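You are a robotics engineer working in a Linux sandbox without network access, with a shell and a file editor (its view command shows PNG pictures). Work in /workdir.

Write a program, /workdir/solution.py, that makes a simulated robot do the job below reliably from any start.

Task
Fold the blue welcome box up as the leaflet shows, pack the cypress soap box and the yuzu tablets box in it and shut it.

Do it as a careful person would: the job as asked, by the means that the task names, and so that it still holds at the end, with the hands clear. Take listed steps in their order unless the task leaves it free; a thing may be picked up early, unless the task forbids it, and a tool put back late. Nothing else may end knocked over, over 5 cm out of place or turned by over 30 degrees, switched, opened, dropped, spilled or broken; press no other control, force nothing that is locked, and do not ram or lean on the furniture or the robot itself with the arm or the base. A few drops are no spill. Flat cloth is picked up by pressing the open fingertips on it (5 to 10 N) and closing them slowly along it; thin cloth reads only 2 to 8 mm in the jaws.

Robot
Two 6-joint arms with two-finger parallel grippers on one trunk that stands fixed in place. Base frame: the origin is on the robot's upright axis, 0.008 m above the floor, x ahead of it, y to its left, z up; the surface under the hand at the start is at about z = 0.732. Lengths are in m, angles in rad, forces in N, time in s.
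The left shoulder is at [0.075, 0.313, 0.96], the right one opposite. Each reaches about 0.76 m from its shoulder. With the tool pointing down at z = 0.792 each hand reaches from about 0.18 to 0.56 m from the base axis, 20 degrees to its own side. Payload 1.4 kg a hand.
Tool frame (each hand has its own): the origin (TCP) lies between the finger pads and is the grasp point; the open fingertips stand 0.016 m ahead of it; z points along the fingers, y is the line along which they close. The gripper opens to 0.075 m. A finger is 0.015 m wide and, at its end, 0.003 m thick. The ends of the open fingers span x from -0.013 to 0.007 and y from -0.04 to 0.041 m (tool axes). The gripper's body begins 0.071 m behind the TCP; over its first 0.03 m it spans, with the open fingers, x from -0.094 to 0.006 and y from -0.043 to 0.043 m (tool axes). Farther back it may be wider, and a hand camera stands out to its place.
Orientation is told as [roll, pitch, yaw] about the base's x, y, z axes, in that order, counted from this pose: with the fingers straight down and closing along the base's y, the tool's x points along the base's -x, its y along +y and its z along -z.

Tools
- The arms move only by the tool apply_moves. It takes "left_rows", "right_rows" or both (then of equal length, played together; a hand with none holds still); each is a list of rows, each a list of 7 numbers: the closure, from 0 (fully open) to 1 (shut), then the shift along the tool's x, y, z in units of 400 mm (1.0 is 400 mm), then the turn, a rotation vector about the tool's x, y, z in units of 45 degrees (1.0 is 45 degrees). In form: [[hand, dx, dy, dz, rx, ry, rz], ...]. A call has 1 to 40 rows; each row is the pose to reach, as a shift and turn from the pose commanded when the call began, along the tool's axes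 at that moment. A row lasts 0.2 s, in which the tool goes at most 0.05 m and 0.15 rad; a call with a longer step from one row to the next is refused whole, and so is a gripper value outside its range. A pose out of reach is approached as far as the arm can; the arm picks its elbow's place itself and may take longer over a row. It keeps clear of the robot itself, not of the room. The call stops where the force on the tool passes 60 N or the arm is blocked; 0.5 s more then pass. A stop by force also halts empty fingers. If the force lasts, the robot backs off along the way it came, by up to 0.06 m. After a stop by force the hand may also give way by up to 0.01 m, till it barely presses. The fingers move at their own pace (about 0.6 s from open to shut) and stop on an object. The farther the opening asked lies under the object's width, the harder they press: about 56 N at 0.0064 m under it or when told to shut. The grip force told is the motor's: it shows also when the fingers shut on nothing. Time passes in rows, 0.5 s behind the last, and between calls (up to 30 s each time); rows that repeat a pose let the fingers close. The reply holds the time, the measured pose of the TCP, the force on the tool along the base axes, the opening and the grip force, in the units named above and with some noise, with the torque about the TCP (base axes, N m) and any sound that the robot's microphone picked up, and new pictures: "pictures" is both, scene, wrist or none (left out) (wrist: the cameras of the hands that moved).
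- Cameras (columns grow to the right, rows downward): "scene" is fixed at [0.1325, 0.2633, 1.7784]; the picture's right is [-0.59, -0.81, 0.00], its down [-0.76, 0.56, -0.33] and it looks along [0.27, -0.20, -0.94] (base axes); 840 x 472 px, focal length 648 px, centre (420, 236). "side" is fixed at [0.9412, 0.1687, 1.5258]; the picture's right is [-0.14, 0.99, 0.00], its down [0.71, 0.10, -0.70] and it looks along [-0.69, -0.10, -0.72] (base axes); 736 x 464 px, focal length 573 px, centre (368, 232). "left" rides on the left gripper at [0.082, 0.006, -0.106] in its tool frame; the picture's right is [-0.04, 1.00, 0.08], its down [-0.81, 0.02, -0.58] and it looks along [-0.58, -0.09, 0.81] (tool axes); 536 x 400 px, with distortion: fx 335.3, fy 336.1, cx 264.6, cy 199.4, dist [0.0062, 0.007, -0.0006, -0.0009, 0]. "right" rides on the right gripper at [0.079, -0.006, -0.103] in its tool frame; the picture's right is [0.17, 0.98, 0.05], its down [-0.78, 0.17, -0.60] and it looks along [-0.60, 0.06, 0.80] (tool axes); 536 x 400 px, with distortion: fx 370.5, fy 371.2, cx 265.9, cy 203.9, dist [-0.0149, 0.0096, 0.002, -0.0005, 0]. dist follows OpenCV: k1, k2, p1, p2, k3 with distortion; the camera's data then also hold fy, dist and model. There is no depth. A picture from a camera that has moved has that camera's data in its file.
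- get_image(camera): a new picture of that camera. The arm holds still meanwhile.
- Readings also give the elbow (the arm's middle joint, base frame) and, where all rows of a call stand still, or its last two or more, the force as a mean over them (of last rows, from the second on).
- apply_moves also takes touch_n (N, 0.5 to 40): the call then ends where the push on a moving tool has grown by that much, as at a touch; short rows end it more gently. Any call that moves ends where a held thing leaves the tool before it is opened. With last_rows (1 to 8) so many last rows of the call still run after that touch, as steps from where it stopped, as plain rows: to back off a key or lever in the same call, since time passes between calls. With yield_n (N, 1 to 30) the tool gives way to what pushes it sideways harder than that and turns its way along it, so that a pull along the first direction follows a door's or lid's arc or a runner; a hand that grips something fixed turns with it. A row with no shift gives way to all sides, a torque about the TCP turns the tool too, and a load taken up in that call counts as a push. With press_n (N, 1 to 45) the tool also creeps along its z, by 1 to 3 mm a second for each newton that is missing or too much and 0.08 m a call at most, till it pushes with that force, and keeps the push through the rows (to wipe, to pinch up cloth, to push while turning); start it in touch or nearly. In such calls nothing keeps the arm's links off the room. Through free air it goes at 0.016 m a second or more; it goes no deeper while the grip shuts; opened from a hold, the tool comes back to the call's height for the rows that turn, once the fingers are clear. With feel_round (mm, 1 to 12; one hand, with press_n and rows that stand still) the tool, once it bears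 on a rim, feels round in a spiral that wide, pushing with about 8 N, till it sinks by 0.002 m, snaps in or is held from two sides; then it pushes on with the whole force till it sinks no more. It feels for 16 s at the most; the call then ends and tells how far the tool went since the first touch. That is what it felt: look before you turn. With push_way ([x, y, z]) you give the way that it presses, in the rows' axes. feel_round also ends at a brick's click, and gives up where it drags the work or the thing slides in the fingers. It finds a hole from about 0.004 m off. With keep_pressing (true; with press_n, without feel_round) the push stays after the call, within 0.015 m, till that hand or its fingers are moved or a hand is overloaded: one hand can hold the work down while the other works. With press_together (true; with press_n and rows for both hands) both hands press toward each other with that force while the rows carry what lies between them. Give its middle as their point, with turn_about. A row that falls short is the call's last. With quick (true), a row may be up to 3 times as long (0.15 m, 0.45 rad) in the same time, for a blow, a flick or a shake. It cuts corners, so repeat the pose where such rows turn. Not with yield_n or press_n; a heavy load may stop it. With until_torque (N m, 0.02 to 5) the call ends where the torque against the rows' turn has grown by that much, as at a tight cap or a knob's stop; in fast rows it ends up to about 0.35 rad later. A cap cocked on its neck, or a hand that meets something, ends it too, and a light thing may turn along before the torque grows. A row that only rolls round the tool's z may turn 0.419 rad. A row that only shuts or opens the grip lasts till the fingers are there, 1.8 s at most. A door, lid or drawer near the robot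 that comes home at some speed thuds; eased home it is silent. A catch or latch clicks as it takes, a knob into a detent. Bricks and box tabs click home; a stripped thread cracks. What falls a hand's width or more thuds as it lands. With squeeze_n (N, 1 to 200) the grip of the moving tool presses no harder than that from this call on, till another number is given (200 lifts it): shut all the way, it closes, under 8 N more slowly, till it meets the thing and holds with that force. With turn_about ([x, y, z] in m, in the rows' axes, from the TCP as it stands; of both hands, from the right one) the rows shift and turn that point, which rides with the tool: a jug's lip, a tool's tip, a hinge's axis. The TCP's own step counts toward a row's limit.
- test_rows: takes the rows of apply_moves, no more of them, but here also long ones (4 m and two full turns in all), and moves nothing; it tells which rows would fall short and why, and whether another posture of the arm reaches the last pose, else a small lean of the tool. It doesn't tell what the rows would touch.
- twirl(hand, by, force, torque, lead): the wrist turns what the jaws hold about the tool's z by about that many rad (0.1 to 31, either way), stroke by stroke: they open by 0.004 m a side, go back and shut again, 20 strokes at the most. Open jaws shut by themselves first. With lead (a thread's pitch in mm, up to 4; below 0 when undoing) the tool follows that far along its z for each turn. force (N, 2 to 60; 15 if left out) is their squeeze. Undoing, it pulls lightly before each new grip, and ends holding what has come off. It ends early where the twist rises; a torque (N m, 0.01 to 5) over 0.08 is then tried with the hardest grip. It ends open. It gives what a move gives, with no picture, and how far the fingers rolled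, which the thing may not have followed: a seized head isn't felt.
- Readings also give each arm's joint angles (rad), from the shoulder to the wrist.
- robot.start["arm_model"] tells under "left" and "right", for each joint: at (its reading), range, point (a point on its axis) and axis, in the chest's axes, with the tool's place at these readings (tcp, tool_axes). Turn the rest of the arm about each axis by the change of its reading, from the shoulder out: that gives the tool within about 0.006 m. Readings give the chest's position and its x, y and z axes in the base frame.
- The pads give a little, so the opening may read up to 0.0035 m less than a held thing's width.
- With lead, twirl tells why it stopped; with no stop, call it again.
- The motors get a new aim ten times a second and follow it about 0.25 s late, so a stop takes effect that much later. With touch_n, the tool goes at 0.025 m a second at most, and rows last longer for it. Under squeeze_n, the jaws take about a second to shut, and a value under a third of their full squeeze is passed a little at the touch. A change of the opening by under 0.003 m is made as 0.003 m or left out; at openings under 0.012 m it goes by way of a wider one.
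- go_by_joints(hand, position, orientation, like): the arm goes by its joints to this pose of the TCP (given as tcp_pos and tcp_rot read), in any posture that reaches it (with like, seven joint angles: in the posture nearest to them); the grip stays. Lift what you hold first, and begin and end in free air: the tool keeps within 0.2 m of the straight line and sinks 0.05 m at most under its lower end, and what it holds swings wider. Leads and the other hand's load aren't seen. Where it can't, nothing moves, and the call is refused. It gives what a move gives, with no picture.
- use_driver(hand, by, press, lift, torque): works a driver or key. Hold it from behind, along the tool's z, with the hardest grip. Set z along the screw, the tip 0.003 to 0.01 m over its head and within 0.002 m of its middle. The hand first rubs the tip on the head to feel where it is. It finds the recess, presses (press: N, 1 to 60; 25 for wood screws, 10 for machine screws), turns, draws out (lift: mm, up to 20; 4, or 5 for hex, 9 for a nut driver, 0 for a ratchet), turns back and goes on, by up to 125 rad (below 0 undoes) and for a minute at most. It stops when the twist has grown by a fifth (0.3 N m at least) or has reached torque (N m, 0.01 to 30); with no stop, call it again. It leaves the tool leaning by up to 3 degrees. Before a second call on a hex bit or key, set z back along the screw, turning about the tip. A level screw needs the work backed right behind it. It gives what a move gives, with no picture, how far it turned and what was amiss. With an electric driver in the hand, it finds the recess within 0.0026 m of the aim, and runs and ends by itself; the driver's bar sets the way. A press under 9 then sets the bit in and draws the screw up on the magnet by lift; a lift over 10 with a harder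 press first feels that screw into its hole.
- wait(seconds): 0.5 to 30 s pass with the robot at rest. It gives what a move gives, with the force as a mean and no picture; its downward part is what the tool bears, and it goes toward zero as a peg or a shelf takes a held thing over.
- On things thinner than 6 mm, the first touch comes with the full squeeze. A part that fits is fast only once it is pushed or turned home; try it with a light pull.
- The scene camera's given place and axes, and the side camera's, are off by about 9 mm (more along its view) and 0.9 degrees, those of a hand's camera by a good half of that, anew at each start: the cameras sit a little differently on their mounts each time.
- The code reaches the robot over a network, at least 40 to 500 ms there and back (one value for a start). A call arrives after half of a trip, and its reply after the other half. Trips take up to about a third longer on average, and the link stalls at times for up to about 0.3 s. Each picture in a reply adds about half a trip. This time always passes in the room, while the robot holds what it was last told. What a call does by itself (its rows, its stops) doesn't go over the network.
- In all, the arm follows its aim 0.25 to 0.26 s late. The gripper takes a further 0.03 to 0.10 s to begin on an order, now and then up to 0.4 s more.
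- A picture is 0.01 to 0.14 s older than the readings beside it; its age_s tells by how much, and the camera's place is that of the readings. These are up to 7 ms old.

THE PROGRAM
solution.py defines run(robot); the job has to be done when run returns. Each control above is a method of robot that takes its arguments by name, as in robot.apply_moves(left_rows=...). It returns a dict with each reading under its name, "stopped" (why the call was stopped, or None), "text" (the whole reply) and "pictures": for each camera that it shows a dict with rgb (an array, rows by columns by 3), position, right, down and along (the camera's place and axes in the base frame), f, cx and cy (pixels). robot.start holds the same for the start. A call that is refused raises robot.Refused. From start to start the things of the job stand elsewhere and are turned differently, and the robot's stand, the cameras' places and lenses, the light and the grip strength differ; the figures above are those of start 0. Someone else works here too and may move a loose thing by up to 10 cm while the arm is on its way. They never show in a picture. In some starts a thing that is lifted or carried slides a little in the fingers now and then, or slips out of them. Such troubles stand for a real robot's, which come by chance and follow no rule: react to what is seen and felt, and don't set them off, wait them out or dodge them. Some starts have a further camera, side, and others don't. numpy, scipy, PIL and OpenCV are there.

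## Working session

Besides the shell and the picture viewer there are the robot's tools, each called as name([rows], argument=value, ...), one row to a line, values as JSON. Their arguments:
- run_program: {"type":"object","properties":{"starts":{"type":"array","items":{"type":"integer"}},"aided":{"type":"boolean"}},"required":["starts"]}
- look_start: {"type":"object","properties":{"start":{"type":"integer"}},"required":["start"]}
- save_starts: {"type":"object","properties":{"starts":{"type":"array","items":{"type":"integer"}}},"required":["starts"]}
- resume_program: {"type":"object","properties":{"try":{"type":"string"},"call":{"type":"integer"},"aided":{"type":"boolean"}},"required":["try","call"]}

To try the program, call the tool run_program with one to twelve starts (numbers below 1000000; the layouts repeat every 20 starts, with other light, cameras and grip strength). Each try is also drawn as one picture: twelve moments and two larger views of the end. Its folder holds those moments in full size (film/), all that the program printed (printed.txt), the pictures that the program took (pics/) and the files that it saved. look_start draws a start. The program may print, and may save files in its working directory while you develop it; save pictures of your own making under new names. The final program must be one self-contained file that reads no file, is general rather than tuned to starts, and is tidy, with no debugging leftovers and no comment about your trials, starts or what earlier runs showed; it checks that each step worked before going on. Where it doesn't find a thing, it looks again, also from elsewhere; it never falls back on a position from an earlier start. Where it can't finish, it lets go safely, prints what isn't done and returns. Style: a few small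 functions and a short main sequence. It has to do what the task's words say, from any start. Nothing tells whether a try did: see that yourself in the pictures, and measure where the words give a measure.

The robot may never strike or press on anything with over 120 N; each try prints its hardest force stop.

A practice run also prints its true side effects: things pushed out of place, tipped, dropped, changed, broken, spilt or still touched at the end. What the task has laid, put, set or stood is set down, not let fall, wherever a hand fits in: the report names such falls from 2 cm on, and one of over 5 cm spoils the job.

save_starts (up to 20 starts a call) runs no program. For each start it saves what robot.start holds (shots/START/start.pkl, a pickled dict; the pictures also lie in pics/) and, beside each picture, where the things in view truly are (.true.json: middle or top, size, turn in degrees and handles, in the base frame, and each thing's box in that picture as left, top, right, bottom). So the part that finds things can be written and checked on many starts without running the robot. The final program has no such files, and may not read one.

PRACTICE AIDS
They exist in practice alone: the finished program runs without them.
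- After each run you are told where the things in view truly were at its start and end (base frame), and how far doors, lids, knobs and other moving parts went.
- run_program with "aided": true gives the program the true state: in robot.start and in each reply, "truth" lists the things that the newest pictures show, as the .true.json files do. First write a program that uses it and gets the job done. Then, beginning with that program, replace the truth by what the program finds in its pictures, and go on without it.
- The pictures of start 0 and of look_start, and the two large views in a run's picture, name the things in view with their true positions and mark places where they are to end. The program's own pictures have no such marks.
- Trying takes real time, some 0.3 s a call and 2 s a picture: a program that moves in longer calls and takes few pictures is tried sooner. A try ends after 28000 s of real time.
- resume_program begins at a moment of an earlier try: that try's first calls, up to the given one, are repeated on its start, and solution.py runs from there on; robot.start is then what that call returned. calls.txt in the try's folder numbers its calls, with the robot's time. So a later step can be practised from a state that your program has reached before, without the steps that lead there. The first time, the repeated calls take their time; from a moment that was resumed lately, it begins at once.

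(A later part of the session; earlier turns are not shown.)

```bash
cd /workdir && ls . src dev
```

```text
.:
__pycache__
dev
pics
runs
shots
solution.py
src
start0
v

dev:
boxm.py
cal.pkl
cal0.pkl
chk.py
crop.py
dbg.py
e1.py
e2.py
e3.py
e4.py
fit0.py
geo.py
kin.py
lg.py
lib0.py
mk.sh
mkcal.py
mont.py
opt.py
pre.py
rig.py
steps.py
t.py
view.py

src:
a_geo.py
b_box.py
c_see.py
```

```bash
cd /workdir && cat src/a_geo.py src/b_box.py src/c_see.py dev/pre.py
```

```text
"""Folds the mailer box, packs the two small boxes in it and shuts it.

Lengths are in mm, angles in degrees, forces in N; poses are 4x4 matrices. The box frame lies on the table under the
middle of the box's floor, with x toward the lid. Moves are written for the left hand and mirrored for the right.
"""
import re

import cv2
import numpy as np
from scipy.spatial.transform import Rotation

inv, norm = np.linalg.inv, np.linalg.norm
HANDS = ('left', 'right')
SIDE = {'left': 1, 'right': -1}
DOWN = np.diag([-1., 1., -1.])


def turn(axis, deg):
    x, y, z = axis
    k = np.array([[0, -z, y], [z, 0, -x], [-y, x, 0]], float)
    a = np.radians(deg)
    return np.eye(3) + np.sin(a) * k + (1 - np.cos(a)) * k @ k


def rx(deg):
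    return turn((1, 0, 0), deg)


def ry(deg):
    return turn((0, 1, 0), deg)


def rz(deg):
    return turn((0, 0, 1), deg)


def from_vec(v):
    n = norm(v)
    return turn(np.asarray(v) / n, n) if n > 1e-12 else np.eye(3)


def to_vec(r):
    return Rotation.from_matrix(r).as_rotvec(degrees=True)


def pose(r=np.eye(3), p=(0, 0, 0)):
    m = np.eye(4)
    m[:3, :3], m[:3, 3] = r, p
    return m


def nudge(v):
    """The pose for a shift v[:3] and a rotation vector v[3:]."""
    return pose(from_vec(v[3:6]), v[:3])


def about(point, axis, deg):
    r = turn(axis, deg)
    return pose(r, point - r @ point)


def carry(m, points):
    return np.asarray(points, float) @ m[:3, :3].T + m[:3, 3]


def between(a, b, s):
    return pose(a[:3, :3] @ from_vec(s * to_vec(a[:3, :3].T @ b[:3, :3])), a[:3, 3] * (1 - s) + b[:3, 3] * s)


def gap(a, b):
    """The distance and the angle between two poses."""
    return norm(a[:3, 3] - b[:3, 3]), norm(to_vec(a[:3, :3].T @ b[:3, :3]))


def read_pose(reply, hand):
    r = Rotation.from_euler('xyz', reply[hand + '_tcp_rot']).as_matrix()
    return pose(r @ DOWN, 1000 * np.array(reply[hand + '_tcp_pos']))


def camera_pose(pic):
    r = Rotation.from_matrix(np.stack([pic['right'], pic['down'], pic['along']], 1)).as_matrix()
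    return pose(r, 1000 * np.array(pic['position']))


def project(pic, cam, points):
    p = (np.asarray(points, float) - cam[:3, 3]) @ cam[:3, :3]
    z = np.maximum(p[..., 2], 1.)
    x, y = p[..., 0] / z, p[..., 1] / z
    k1, k2, p1, p2 = pic.get('dist', np.zeros(5))[:4]
    r = np.minimum(x * x + y * y, 2.)
    f, near = 1 + k1 * r + k2 * r * r, r < 2
    x, y = (x * f + near * (2 * p1 * x * y + p2 * (r + 2 * x * x)),
            y * f + near * (p1 * (r + 2 * y * y) + 2 * p2 * x * y))
    return np.stack([pic['f'] * x + pic['cx'] - .5, pic.get('fy', pic['f']) * y + pic['cy'] - .5], -1)


def sample(image, uv):
    uv = np.clip(uv, -1e4, 1e4).astype(np.float32)
    return cv2.remap(image, uv[..., 0], uv[..., 1], cv2.INTER_LINEAR)


def solve(residuals, sigma, tolerance, x):
    """Robust least squares with a prior of zero +- sigma: the parameters and their information matrix."""
    prior = np.diag(np.power(sigma, -2.))
    for _ in range(3):
        r = residuals(x)
        j = np.stack([(residuals(x + .01 * e) - r) / .01 for e in np.eye(len(x))], 1)
        weighted = j.T / (1 + (r / tolerance) ** 2)
        information = weighted @ j + prior
        x = x - np.linalg.solve(information, weighted @ r + prior @ x)
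    return x, information


# ---------------------------------------------------------------- the box's shape

CARD = 3.


def cut_blank():
    """name: (parent, a point on the crease, the crease's axis, outline) for each panel of the flat blank."""
    def both(half):
        return half + [(x, -y) for x, y in half[::-1]]

    tuck = [(209, 77.3), (238, 77.3), (246.5, 76), (254.5, 70.8), (259.6, 62.7), (260.9, 54)]
    ear = [(54.8, 90), (54.8, 134.7), (57.8, 137.7), (91.7, 137.7), (106, 113.2), (107.9, 90)]
    wing = [(111.2, 82.2), (117.6, 99.8), (128.1, 112.1), (140, 121.9), (155, 131.1), (185.9, 131.1), (202.4, 82.2)]
    panels = {'floor': (None, (0, 0, 1), both([(-51.5, 93.2), (51.5, 93.2)])),
              'front': ('floor', (0, 1, 0), both([(-51.5, 90), (-109.4, 90)])),
              'back': ('floor', (0, -1, 0), both([(51.5, 90), (109.5, 90)])),
              'lid': ('back', (0, -1, 0), both([(109.5, 82.2), (209, 82.2)])),
              'tuck': ('lid', (0, -1, 0), both(tuck))}
    for hand, s in SIDE.items():
        for name, parent, outline in (
                ('front ear', 'front', [(-x, y) for x, y in ear]), ('back ear', 'back', ear), ('wing', 'lid', wing),
                ('outer', 'floor', [(-52.8, 93.2), (-52.8, 151.4), (52.8, 151.4), (52.8, 93.2)]),
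                ('top', hand + ' outer', [(-49, 151.4), (-49, 158.1), (49, 158.1), (49, 151.4)]),
                ('inner', hand + ' top', [(-48.8, 158.1), (-46, 214.6), (46, 214.6), (48.8, 158.1)])):
            panels[f'{hand} {name}'] = (parent, (s, 0, 0), [(x, s * y) for x, y in outline])
    return {name: (parent, np.r_[outline[0], 0.], axis, np.c_[outline, np.zeros(len(outline))])
            for name, (parent, axis, outline) in panels.items()}


PANELS = cut_blank()


def card_surfaces():
    """The planes that bound the panels (plane, blue or not, panel) and points on their rims (point, tangent, panel)."""
    planes, rims = [], []
    for n, (name, (_, _, _, outline)) in enumerate(PANELS.items()):
        creases = [(p, axis) for other, (parent, p, axis, _) in PANELS.items() if name in (other, parent)]
        planes += [(0, 0, s, -CARD / 2, 1, n) for s in (1, -1)]
        for a, b in zip(outline, np.roll(outline, 1, 0)):
            along = (b - a) / norm(b - a)
            out = np.cross(along, (0, 0, 1))
            out *= np.sign(out @ (a - outline.mean(0)))
            planes.append((*out, -out @ a, any(norm(np.cross([a - p, b - p], axis)) < .1 for p, axis in creases), n))
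            rims += [(*p[:2], s * CARD / 2, *along, n) for s in (1, -1)
                     for p in np.linspace(a, b, int(norm(b - a) / 5) + 2)[1:-1]]
    planes, rims = np.array(planes), np.array(rims)
    return planes[:, :4], planes[:, 4] > 0, planes[:, 5].astype(int), rims[:, :3], rims[:, 3:6], rims[:, 6].astype(int)


PLANES, PLANE_BLUE, PLANE_PANEL, RIM, RIM_ALONG, RIM_PANEL = card_surfaces()


def panel_poses(folds):
    """Each panel's pose in the box frame at these angles of the creases."""
    poses = {None: pose(p=(0, 0, CARD / 2))}
    for name, (parent, point, axis, _) in PANELS.items():
        poses[name] = poses[parent] @ about(point, axis, folds[name]) if folds.get(name) else poses[parent]
    return {name: poses[name] for name in PANELS}


def outlines(place, folds):
    return [carry(place @ m, PANELS[name][3]) for name, m in panel_poses(folds).items()]


def rim_points(folds, which, ahead=0.):
    m = np.array(list(panel_poses(folds).values()))[RIM_PANEL[which]]
    return np.einsum('nij,nj->ni', m[:, :3, :3], RIM[which] + ahead * RIM_ALONG[which]) + m[:, :3, 3]


def meets_blue(folds, eye, rays):
    """Whether each ray first meets a blue face of the card, and not a brown cut edge or nothing."""
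    planes = np.einsum('ni,nij->nj', PLANES, inv(list(panel_poses(folds).values()))[PLANE_PANEL])
    slope = (planes[:, :3] @ rays.T).astype(np.float32) + 1e-9
    depth = -(planes @ np.r_[eye, 1]).astype(np.float32)[:, None] / slope
    nearest, blue = np.full(len(rays), np.inf), np.zeros(len(rays), bool)
    for n in range(len(PANELS)):
        own = PLANE_PANEL == n
        entries = np.where(slope[own] < 0, depth[own], 0)
        entry = entries.max(0)
        hit = entry < np.minimum(nearest, np.where(slope[own] > 0, depth[own], np.inf).min(0))
        nearest[hit], blue[hit] = entry[hit], PLANE_BLUE[own][entries[:, hit].argmax(0)]
    return blue


# ---------------------------------------------------------------- seeing

CELL = 2.
MAP = np.stack(np.meshgrid(np.arange(-100, 900, CELL), np.arange(-700, 700, CELL), 0., indexing='ij'), -1)[:, :, 0]


def cells(points):
    """Where points lie in MAP, as OpenCV's columns and rows."""
    return np.round((points - MAP[0, 0])[:, 1::-1] / CELL).astype(np.int32)


class View:
    """A picture and the pose of its camera."""

    def __init__(self, pic, camera):
        self.pic, self.camera = pic, camera
        rgb = pic['rgb'].astype(np.float32)
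        soft = cv2.GaussianBlur(rgb, (0, 0), .7)
        self.tint = rgb[..., 2] - rgb[..., 0]
        self.blue = np.clip((soft[..., 2] - soft[..., 0]) / (soft.sum(2) + 30) / .12, -1, 1)

    def borders(self, camera, folds, which=np.arange(len(RIM))):
        """The rim points at which blue should end, their pixels and the outward normals there."""
        points, ahead = rim_points(folds, which), rim_points(folds, which, 1.)
        rays = points - camera[:3, 3]
        aside = np.cross(rays, ahead - points)
        aside *= (.5 / self.pic['f'] * norm(rays, axis=1) / (norm(aside, axis=1) + 1e-9))[:, None]
        inner, outer = meets_blue(folds, camera[:3, 3], np.r_[rays - aside, rays + aside]).reshape(2, -1)
        uv, on, off = project(self.pic, camera, [points, ahead, points + aside * (1. * inner - outer)[:, None]])
        normals = (on - uv)[:, ::-1] * (1, -1)
        normals *= (np.sign(((off - uv) * normals).sum(1)) / (norm(normals, axis=1) + 1e-9))[:, None]
        keep = (inner != outer) & (uv > 6).all(1) & (uv < np.subtract(self.blue.shape[::-1], 7)).all(1)
        return which[keep], uv[keep], normals[keep]

    def edges(self, camera, folds, reach):
        """Like borders, but with the pixels at which blue does end, looked for within reach."""
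        which, uv, normals = self.borders(camera, folds)
        if not len(which):
            return which, uv, normals
        steps = np.arange(-reach - 2.5, reach + 2.6, .5)
        lines, along = uv[:, None] + steps[:, None] * normals[:, None], normals[:, None, ::-1] * (1, -1)
        tint, blue = (sum(sample(m, lines + k * along) for k in (-1, 0, 1)) / 3 for m in (self.tint, self.blue))
        drop = tint[:, 2:-6] - tint[:, 6:-2]
        ends = (blue[:, :-8] > .6) & (np.minimum(blue[:, 6:-2], blue[:, 8:]) < .2)
        i, k = np.arange(len(uv)), np.argmax((drop * ends)[:, 1:-1], 1) + 1
        a, b, c = drop[i, k - 1], drop[i, k], drop[i, k + 1]
        offset = steps[k + 4] + .25 * (a - c) / np.minimum(a - 2 * b + c, -1e-3)
        found = ends[i, k] & (b >= np.maximum(a, c)) & (b > 8)
        return which[found], (uv + offset[:, None] * normals)[found], normals[found]

    def support(self, place, folds, name):
        """How well the picture bears out one panel's borders."""
        _, uv, normals = self.borders(inv(place) @ self.camera, folds, np.flatnonzero(RIM_PANEL == list(PANELS).index(name)))
        if not len(uv):
            return 0.
        inner, outer = sample(self.blue, np.array([uv - 1.8 * normals, uv + 1.2 * normals]))
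        return np.clip(np.maximum(inner, 0) - np.maximum(outer, 0), -1, 1).sum() - .15 * len(uv)

    def from_above(self, image, height):
        """An image of this view, laid out on MAP at that height."""
        return sample(image, project(self.pic, self.camera, MAP + (0, 0, height)))


def fit_edges(views, model, sigma, reaches):
    """Fits x so that model(x), each view's camera in the box frame and the folds, explains the edges seen.

    Gives x, its information matrix and the number of rim points that agree."""
    x = np.zeros(len(sigma))
    for reach in reaches:
        cameras, folds = model(x)
        found = [view.edges(camera, folds, reach) for view, camera in zip(views, cameras)]

        def misses(y):
            cameras, folds = model(y)
            return np.concatenate([((project(view.pic, camera, rim_points(folds, which)) - uv) * normals).sum(1)
                                   for view, camera, (which, uv, normals) in zip(views, cameras, found)])

        x, information = solve(misses, sigma, reach / 4, x)
    return x, information, np.sum(np.abs(misses(x)) < .8)


def search_box(view, place, folds, reach, turns):
    """The place near this one at which the box's silhouette covers the blue in the picture best, and how well."""
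    half = int(300 / CELL)
    (column, row), = cells(place[None, :3, 3])
    size = 2 * (half + int(reach / CELL)) + 1
    blue = cv2.getRectSubPix(view.from_above(view.blue, place[2, 3]), (size, size), (float(column), float(row)))
    eye, found = view.camera[:3, 3] - place[:3, 3], []
    for deg in turns:
        turned, shape = pose(rz(deg) @ place[:3, :3]), np.zeros((2 * half + 1,) * 2, np.float32)
        for p in outlines(turned, folds):
            shadow = eye + (p - eye) * eye[2] / (eye[2] - p[:, 2:])
            cv2.fillConvexPoly(shape, np.round(shadow[:, 1::-1] / CELL + half).astype(np.int32), 1)
        pattern = 2 * shape - cv2.dilate(shape, np.ones((17, 17)))
        _, score, _, at_cell = cv2.minMaxLoc(cv2.matchTemplate(blue, pattern, cv2.TM_CCORR))
        shift = CELL * (np.array(at_cell[::-1]) - int(reach / CELL))
        found.append((pose(p=place[:3, 3] + (*shift, 0)) @ turned, score / np.abs(pattern).sum()))
    return max(found, key=lambda f: f[1])


def fit_camera(view, place, spread):
    """The camera's pose over the flat blank and its information matrix, or None; its aim may be off by spread."""
    inside = np.zeros(MAP.shape[:2], np.uint8)
    for p in outlines(place, {}):
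        cv2.fillConvexPoly(inside, cells(p), 1)
    signs = (2. * inside - cv2.dilate(inside, np.ones((21, 21))))[::4, ::4]
    points, signs = MAP[::4, ::4][signs != 0] + (0, 0, place[2, 3] + CARD), signs[signs != 0]
    camera = view.camera
    for limit in (spread, spread / 4):
        tilts = np.linspace(-limit, limit, 11)
        camera = max((camera @ nudge((0, 0, 0, a, b, c)) for a in tilts for b in tilts for c in tilts[1::2]),
                     key=lambda m: sample(view.blue, project(view.pic, m, points[None]))[0] @ signs)
    camera = inv(place) @ camera
    x, information, count = fit_edges([view], lambda y: ([camera @ nudge(y)], {}), [15] * 3 + [3] * 3, (14, 9, 5, 3, 2))
    return (camera @ nudge(x), information) if count > 60 else None


def fit_box(views, place, folds, loose, reaches=(8, 4, 2, 2)):
    """The box's place and folds, from a guess at them; loose tells by how much which folds may be off."""
    def state(y):
        return place @ pose(rz(y[2]), (*y[:2], 0)), {**folds, **{k: folds[k] + d for k, d in zip(loose, y[3:])}}

    def model(y):
        moved, bent = state(y)
        return [inv(moved) @ view.camera for view in views], bent

    x, _, count = fit_edges(views, model, [10, 10, 5, *loose.values()], reaches)
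    return *state(x), count
import json,glob,pickle,time,sys,os
os.environ.setdefault('OMP_NUM_THREADS','1'); os.environ.setdefault('OPENBLAS_NUM_THREADS','1')
for _f in sorted(glob.glob('/workdir/src/*.py')): exec(compile(open(_f).read(),_f,'exec'))
np.set_printoptions(precision=1,suppress=True,linewidth=200)
def shot(k):
    T={}
    for f in glob.glob(f'/workdir/shots/{k}/pics/*.true.json'):
        d=json.load(open(f)); d=d if isinstance(d,list) else d.get('things',d)
        for t in d: T[t['name']]=t
    return pickle.load(open(f'/workdir/shots/{k}/start.pkl','rb')),T
def tplace(T):
    b=T['blue welcome box']; return pose(rz(b['yaw']+90),1000*np.array(b['centre'])-[0,0,1.5])
def xyw(m): return np.r_[m[:2,3],to_vec(m[:3,:3])[2]]
def short(k): return ''.join(w[0] for w in k.split()) if ' ' in k else k
def ints(v): return ','.join(str(int(round(x))) for x in v)
def grid(O,n,path='/workdir/v/m.png'):
    O=list(O)
    while len(O)%n: O.append(O[0]*0)
    cv2.imwrite(path,np.vstack([np.hstack(O[i:i+n]) for i in range(0,len(O),n)]))
```

```bash
cd /workdir && cat dev/geo.py dev/rig.py dev/dbg.py dev/mk.sh
```

```text
import re

import cv2
import numpy as np
from scipy.spatial.transform import Rotation

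inv, norm = np.linalg.inv, np.linalg.norm
HANDS = ('left', 'right')
SIDE = {'left': 1, 'right': -1}
DOWN = np.diag([-1., 1., -1.])


def turn(axis, deg):
    x, y, z = axis
    k = np.array([[0, -z, y], [z, 0, -x], [-y, x, 0]], float)
    a = np.radians(deg)
    return np.eye(3) + np.sin(a) * k + (1 - np.cos(a)) * k @ k


def rx(deg):
    return turn((1, 0, 0), deg)


def ry(deg):
    return turn((0, 1, 0), deg)


def rz(deg):
    return turn((0, 0, 1), deg)


def from_vec(v):
    n = norm(v)
    return turn(np.asarray(v) / n, n) if n > 1e-12 else np.eye(3)


def to_vec(r):
    return Rotation.from_matrix(r).as_rotvec(degrees=True)


def pose(r=np.eye(3), p=(0, 0, 0)):
    m = np.eye(4)
    m[:3, :3], m[:3, 3] = r, p
    return m


def nudge(v):
    """The pose for a shift v[:3] and a rotation vector v[3:]."""
    return pose(from_vec(v[3:6]), v[:3])


def about(point, axis, deg):
    r = turn(axis, deg)
    return pose(r, point - r @ point)


def carry(m, points):
    return np.asarray(points, float) @ m[:3, :3].T + m[:3, 3]


def between(a, b, s):
    return pose(a[:3, :3] @ from_vec(s * to_vec(a[:3, :3].T @ b[:3, :3])), a[:3, 3] * (1 - s) + b[:3, 3] * s)


def gap(a, b):
    """The distance and the angle between two poses."""
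    return norm(a[:3, 3] - b[:3, 3]), norm(to_vec(a[:3, :3].T @ b[:3, :3]))


def read_pose(reply, hand):
    r = Rotation.from_euler('xyz', reply[hand + '_tcp_rot']).as_matrix()
    return pose(r @ DOWN, 1000 * np.array(reply[hand + '_tcp_pos']))


def camera_pose(pic):
    r = Rotation.from_matrix(np.stack([pic['right'], pic['down'], pic['along']], 1)).as_matrix()
    return pose(r, 1000 * np.array(pic['position']))


def project(pic, cam, points):
    p = (np.asarray(points, float) - cam[:3, 3]) @ cam[:3, :3]
    z = np.maximum(p[..., 2], 1.)
    x, y = p[..., 0] / z, p[..., 1] / z
    k1, k2, p1, p2 = pic.get('dist', np.zeros(5))[:4]
    r = np.minimum(x * x + y * y, 2.)
    f, near = 1 + k1 * r + k2 * r * r, r < 2
    x, y = (x * f + near * (2 * p1 * x * y + p2 * (r + 2 * x * x)),
            y * f + near * (p1 * (r + 2 * y * y) + 2 * p2 * x * y))
    return np.stack([pic['f'] * x + pic['cx'] - .5, pic.get('fy', pic['f']) * y + pic['cy'] - .5], -1)


def sample(image, uv):
    uv = np.clip(uv, -1e4, 1e4).astype(np.float32)
    return cv2.remap(image, uv[..., 0], uv[..., 1], cv2.INTER_LINEAR)


class Chain:
    """An arm's kinematics."""
    USED = [0, 1, 3, 4, 5, 6]

    def __init__(self, start, hand):
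        m, chest = start['arm_model'][hand], np.array(start['chest position'])
        self.at, self.range = (np.degrees(m[k])[self.USED] for k in ('at', 'range'))
        self.points = 1000 * (np.array(m['point'])[self.USED] + chest)
        self.axes = np.array([a / norm(a) for a in np.array(m['axis'])[self.USED]])
        self.tool = pose(Rotation.from_matrix(np.array(m['tool_axes']).T).as_matrix(), 1000 * (m['tcp'] + chest))

    def links(self, q):
        m, out = np.eye(4), []
        for point, axis, deg in zip(self.points, self.axes, q - self.at):
            m = m @ about(point, axis, deg)
            out.append(m)
        return np.array(out)

    def forward(self, q):
        return self.links(q)[-1] @ self.tool

    def joints(self, q):
        """The tool's pose, and a point and the axis of each joint."""
        ms = self.links(q)
        return (ms[-1] @ self.tool, np.einsum('nij,nj->ni', ms[:, :3, :3], self.points) + ms[:, :3, 3],
                np.einsum('nij,nj->ni', ms[:, :3, :3], self.axes))

    def inverse(self, goal, q):
        """The joint angles near q for a pose, and by how much they miss it."""
        for _ in range(30):
            m, points, axes = self.joints(q)
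            miss = np.r_[goal[:3, 3] - m[:3, 3], 3 * to_vec(goal[:3, :3] @ m[:3, :3].T)]
            if norm(miss) < .02:
                break
            j = np.vstack([np.radians(np.cross(axes, m[:3, 3] - points)).T, 3 * axes.T])
            step = np.linalg.solve(j.T @ j + 1e-3 * np.eye(6), j.T @ miss)
            q = np.clip(q + step * min(1, 25 / np.abs(step).max()), *self.range.T)
        return q, norm(miss)


def read_joints(chain, reply, hand):
    return chain.inverse(read_pose(reply, hand), np.degrees(reply[hand + '_joint angles'])[Chain.USED])[0]

TIP = 16.3
OPEN = 75.
MASSES = np.array([.1, 1.47, .98, .47, .4, .65])
SAG = np.array([0, .05, .05, .35, .1, 0])
PLAY = np.array([0, 0, 0, .12, .1, 0])
STIFF = np.array([80, 80, 80, 30, 15, 15])


MIRROR = np.diag([1., -1., 1., 1.])
OTHER = {'left': 'right', 'right': 'left'}


def at(x, y, z, yaw=-90., out=0., back=0., width=0., spot=(0, 0, 0), push=(0, 0, 0), lean=0.):
    return pose(ry(-back) @ rx(-out) @ rz(yaw) @ ry(-lean) @ DOWN, (x, y, z)) @ pose(p=-np.array(spot, float)), np.r_[width, push]


def cos(deg):
    return np.cos(np.radians(deg))


def sin(deg):
    return np.sin(np.radians(deg))


class Arm:
    def __init__(self, start, hand):
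        self.hand, self.chain = hand, Chain(start, hand)
        self.offsets, self.base = np.zeros(6), np.eye(4)
        self.q = read_joints(self.chain, start, hand)
        self.sent, self.q_sent = read_pose(start, hand), self.q
        self.goal, self.effort = None, np.r_[1000 * start[hand + '_gripper_width'], 0, 0, 0]

    def bend(self, q):
        tool, p, axes = self.chain.joints(q)
        middles = np.array([p[1], *(p[1:4] + p[2:5]) / 2, p[5], carry(tool, (-44, 0, -85))])
        load = np.array([np.cross(MASSES[j:] @ (middles[j:] - p[j]), (0, 0, -.00981)) @ axes[j] for j in range(6)])
        return SAG * load + PLAY * np.tanh(load / .03)

    def tip(self, q=None):
        q = self.q if q is None else q
        return self.base @ self.chain.forward(q + self.offsets + self.bend(q)) @ pose(p=(0, 0, TIP))

    def aim(self):
        return self.tip(self.q_sent) if self.goal is None else self.goal

    def solve(self, tip, push, q):
        tip = inv(self.base) @ tip
        true, miss = self.chain.inverse(tip @ pose(p=(0, 0, -TIP)), q + self.offsets)
        _, points, axes = self.chain.joints(true)
        give = np.cross(axes, tip[:3, 3] - points) @ (push @ self.base[:3, :3]) / 1000 * (np.degrees(1 / STIFF) + SAG)
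        return true - self.offsets - self.bend(true - self.offsets) + give, miss


class Rig:
    def __init__(self, robot):
        self.robot, self.reply, self.frame = robot, robot.start, np.eye(4)
        self.arms = {hand: Arm(robot.start, hand) for hand in HANDS}

    def note(self, reply, tag=''):
        if 'left_tcp_pos' in reply:
            self.reply = reply
            for hand, arm in self.arms.items():
                arm.q = read_joints(arm.chain, reply, hand)
        return reply

    def own(self, hand, m):
        m = inv(self.frame) @ m
        return m if hand == 'left' else MIRROR @ m @ MIRROR

    def here(self, hand, shift=(0, 0, 0), width=None, keep=False):
        arm = self.arms[hand]
        push = keep * arm.effort[1:] @ self.frame[:3, :3] * (1, SIDE[hand], 1)
        return pose(p=shift) @ self.own(hand, arm.aim()), np.r_[arm.effort[0] if width is None else width, push]

    def resync(self, hand):
        arm = self.arms[hand]
        arm.q_sent, arm.sent, arm.goal = arm.q, read_pose(self.reply, hand), None
        arm.effort = arm.effort * (1, 0, 0, 0)

    def plan(self, ways, step, pace, tag):
        """For each hand, rows of joint angles, commanded pose, wanted pose and effort."""
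        rows = {h: [(a.q_sent, a.sent, a.aim(), a.effort)] for h, a in self.arms.items() if h in ways}
        self.legs = []
        for i in range(max(map(len, ways.values()))):
            legs = {}
            for h, way in ways.items():
                goal, effort = way[min(i, len(way) - 1)]
                legs[h] = (*rows[h][-1][2:], self.frame @ (goal if h == 'left' else MIRROR @ goal @ MIRROR),
                           np.r_[effort[0], self.frame[:3, :3] @ (effort[1:] * (1, SIDE[h], 1))])
            count = 1 + int(max(max(*np.divide(gap(a, b), (step * pace, 7 * pace)), norm((e - f)[1:]) / 6 / pace) for a, e, b, f in legs.values()))
            for s in np.arange(1, count + 1) / count:
                new = {}
                for h, (a, e, b, f) in legs.items():
                    tip, effort = between(a, b, s), e + s * (f - e)
                    q, miss = self.arms[h].solve(tip, effort[1:], rows[h][-1][0])
                    if miss > 1 and s == 1: print('  out of reach', tag, h, round(miss), q.round())
                    new[h] = (rows[h][-1][0], q, tip, effort)
                parts = 1 + int(max(max(np.divide(gap(rows[h][-1][1], self.arms[h].chain.forward(new[h][1])), (45 * pace, 7.8 * pace))) for h in ways))
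                self.legs += [i] * parts
                for h, (was, q, tip, effort) in new.items():
                    rows[h] += [(p, self.arms[h].chain.forward(p), tip, effort) for p in np.linspace(was, q, parts + 1)[1:]]
        return {h: r[1:] for h, r in rows.items()}

    def go(self, left=None, right=None, step=35., hold=0, tag='', tries=5, **options):
        ways = {h: w if isinstance(w, list) else [w] for h, w in (('left', left), ('right', right)) if w is not None}
        plan = {h: rows + rows[-1:] * hold for h, rows in self.plan(ways, step, 3 if options.get('quick') else 1, tag).items()}
        total = max(map(len, plan.values()))
        for i in range(0, total, 40):
            args = {}
            for h in ways:
                steps = [(inv(self.arms[h].sent) @ m, effort[0]) for _, m, _, effort in plan[h][i:i + 40]]
                args[h + '_rows'] = [[float(np.clip(1 - w / OPEN, 0, 1)), *(m[:3, 3] / 400).tolist(),
                                      *(to_vec(m[:3, :3]) / 45).tolist()] for m, w in steps]
            reply = self.robot.apply_moves(**args, **options)
            for h in ways:
                arm = self.arms[h]
                arm.q_sent, arm.sent, arm.goal, arm.effort = plan[h][min(total, i + 40) - 1]
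            self.note(reply, tag)
            short = [h for h in HANDS if reply['stopped'] or f'{h} hand out of reach' in reply['text']]
            if short:
                idle = {h: self.here(h, keep=True) for h in short if h not in ways}
                for h in short:
                    self.resync(h)
                if 'left the tool' in reply['text'] and tries:
                    row = i + int(re.search(r'in row (\d+)', reply['text']).group(1))
                    leg = self.legs[min(row, len(self.legs)) - 1]
                    return Rig.go(self, **idle, **{h: w[min(leg, len(w) - 1):] for h, w in ways.items()}, step=step, hold=hold, tag=tag, tries=tries - 1, **options)
                break
        return reply

import pickle, time, glob
np.set_printoptions(precision=1, suppress=True, linewidth=200)
TN = {'front': 'front wall', 'back': 'back wall', 'lid': 'lid', 'tuck': 'tuck flap'}
for _h in HANDS:
    TN.update({f'{_h} {a}': f'{_h} {b}' for a, b in (('front ear', 'front ear'), ('back ear', 'back ear'), ('outer', 'outer wall'), ('top', 'wall top'), ('inner', 'inner wall'), ('wing', 'lid wing'))})
KNOWN = ('time', 'left_', 'right_', 'left joints', 'right joints', 'chest', 'taken', 'stops so far')
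def ints(v): return ','.join(str(int(round(x))) for x in v)
def short(k): return ''.join(w[0] for w in k.split()) if ' ' in k else k
class Dev(Rig):
    moved = HANDS
    def __init__(self, robot, cal, prev=None, call=0):
        self.log, self.truth, self.shown, self.n0 = [], {}, {}, 0
        if 'arm_model' not in robot.start:
            robot.start['arm_model'] = pickle.load(open(f'/workdir/runs/{cal}/log.pkl', 'rb'))[0]['arm_model']
        Rig.__init__(self, robot)
        C = pickle.load(open('/workdir/dev/cal0.pkl', 'rb'))
        for h, a in self.arms.items():
            a.offsets, a.base, a.mount = C[cal, h]['off'], C[cal, h]['base'], C[cal, h]['mount']
        self.W = C[cal, h]['W']
        if prev:
            L = pickle.load(open(glob.glob(f'/workdir/runs/{prev}*')[0] + '/log.pkl', 'rb'))
            e = min((e for e in L if 'time' in e), key=lambda e: abs(e['time'] - robot.start['time']))
            assert abs(e['time'] - robot.start['time']) < 1.5, (e['time'], robot.start['time'])
            self.frame, self.truth, self.n0 = e['frame'], e['alltruth'], call
            for h, a in self.arms.items(): a.q_sent, a.sent, a.goal, a.effort = e['sent'][h]
        self.note(robot.start, 'start')
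    def note(self, reply, tag=''):
        Rig.note(self, reply)
        self.fresh = set()
        for t in reply.get('truth') or []:
            self.truth[t['name']] = t; self.fresh.add(t['name'])
        for l in reply['text'].split('\n'):
            if not l.startswith(KNOWN): print('  !', len(self.log), tag, l.replace('out of reach, approached as far as the arm can', '')[:150])
        A = self.arms
        self.log.append(dict(reply, pictures=reply.get('pictures') or {}, tag=tag, n=self.n0 + len(self.log), frame=self.frame, alltruth=dict(self.truth), tbox=self.box(), tfolds=self.folds(),
                             qs={h: A[h].q for h in A}, ws={h: 1000 * self.reply[h + '_gripper_width'] for h in A}, cal={h: (A[h].offsets, A[h].base, A[h].mount) for h in A}, sent={h: (A[h].q_sent, A[h].sent, A[h].goal, A[h].effort) for h in A}))
        return reply
    def go(self, left=None, right=None, **k):
        self.moved = [h for h, w in (('left', left), ('right', right)) if w is not None]
        o = Rig.go(self, left, right, **k)
        if k.get('tag'): self.show(k['tag'])
        return o
    def folds(self):
        return {k: self.truth.get('blue welcome box ' + v, {}).get('now', 0.) for k, v in TN.items()}
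    def box(self):
        t = self.truth['blue welcome box']
        return self.W @ pose(rz(t['yaw'] + 90), 1000 * np.array(t['centre']) - [0, 0, 1.5])
    def locate(self):
        self.frame = self.box(); self.frame[2, 3] = 0
    def show(self, tag, *cams):
        fr = set(self.fresh)
        for c in cams:
            self.note(self.robot.get_image(camera=c), tag); fr |= self.fresh
        f = self.folds(); b = inv(self.frame) @ self.box()
        ch = {k: v for k, v in f.items() if abs(v - self.shown.get(k, 0)) > 1.5}; self.shown.update(ch)
        s = ' '.join(f"{short(k)}={v:.0f}" for k, v in ch.items())
        e = ' '.join(f"{h[0]} {ints(self.own(h, a.tip())[:3, 3])} e{ints((self.own(h, a.tip()) - self.own(h, a.aim()))[:3, 3])}" + (f" w{1000 * self.reply[h + '_gripper_width']:.0f}" if abs(1000 * self.reply[h + '_gripper_width'] - a.effort[0]) > 2 else '') for h, a in self.arms.items() if h in self.moved)
        bb = [*b[:3, 3], to_vec(b[:3, :3])[2], self.truth['blue welcome box']['tilt']]
        print(f"#{len(self.log) - 1} {tag}: {s} |{' box ' + ints(bb) if max(map(abs, bb)) > 1.5 else ''}| {e}")
    def save(self):
        print('n0', self.n0, {short(k): round(v) for k, v in self.folds().items()})
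        pickle.dump(self.log, open('log.pkl', 'wb'))
#!/bin/bash
cd /workdir; cat dev/geo.py dev/boxm.py dev/rig.py dev/dbg.py $(for f in "$@"; do echo dev/$f.py; done) > solution.py; python3 -m py_compile solution.py
```

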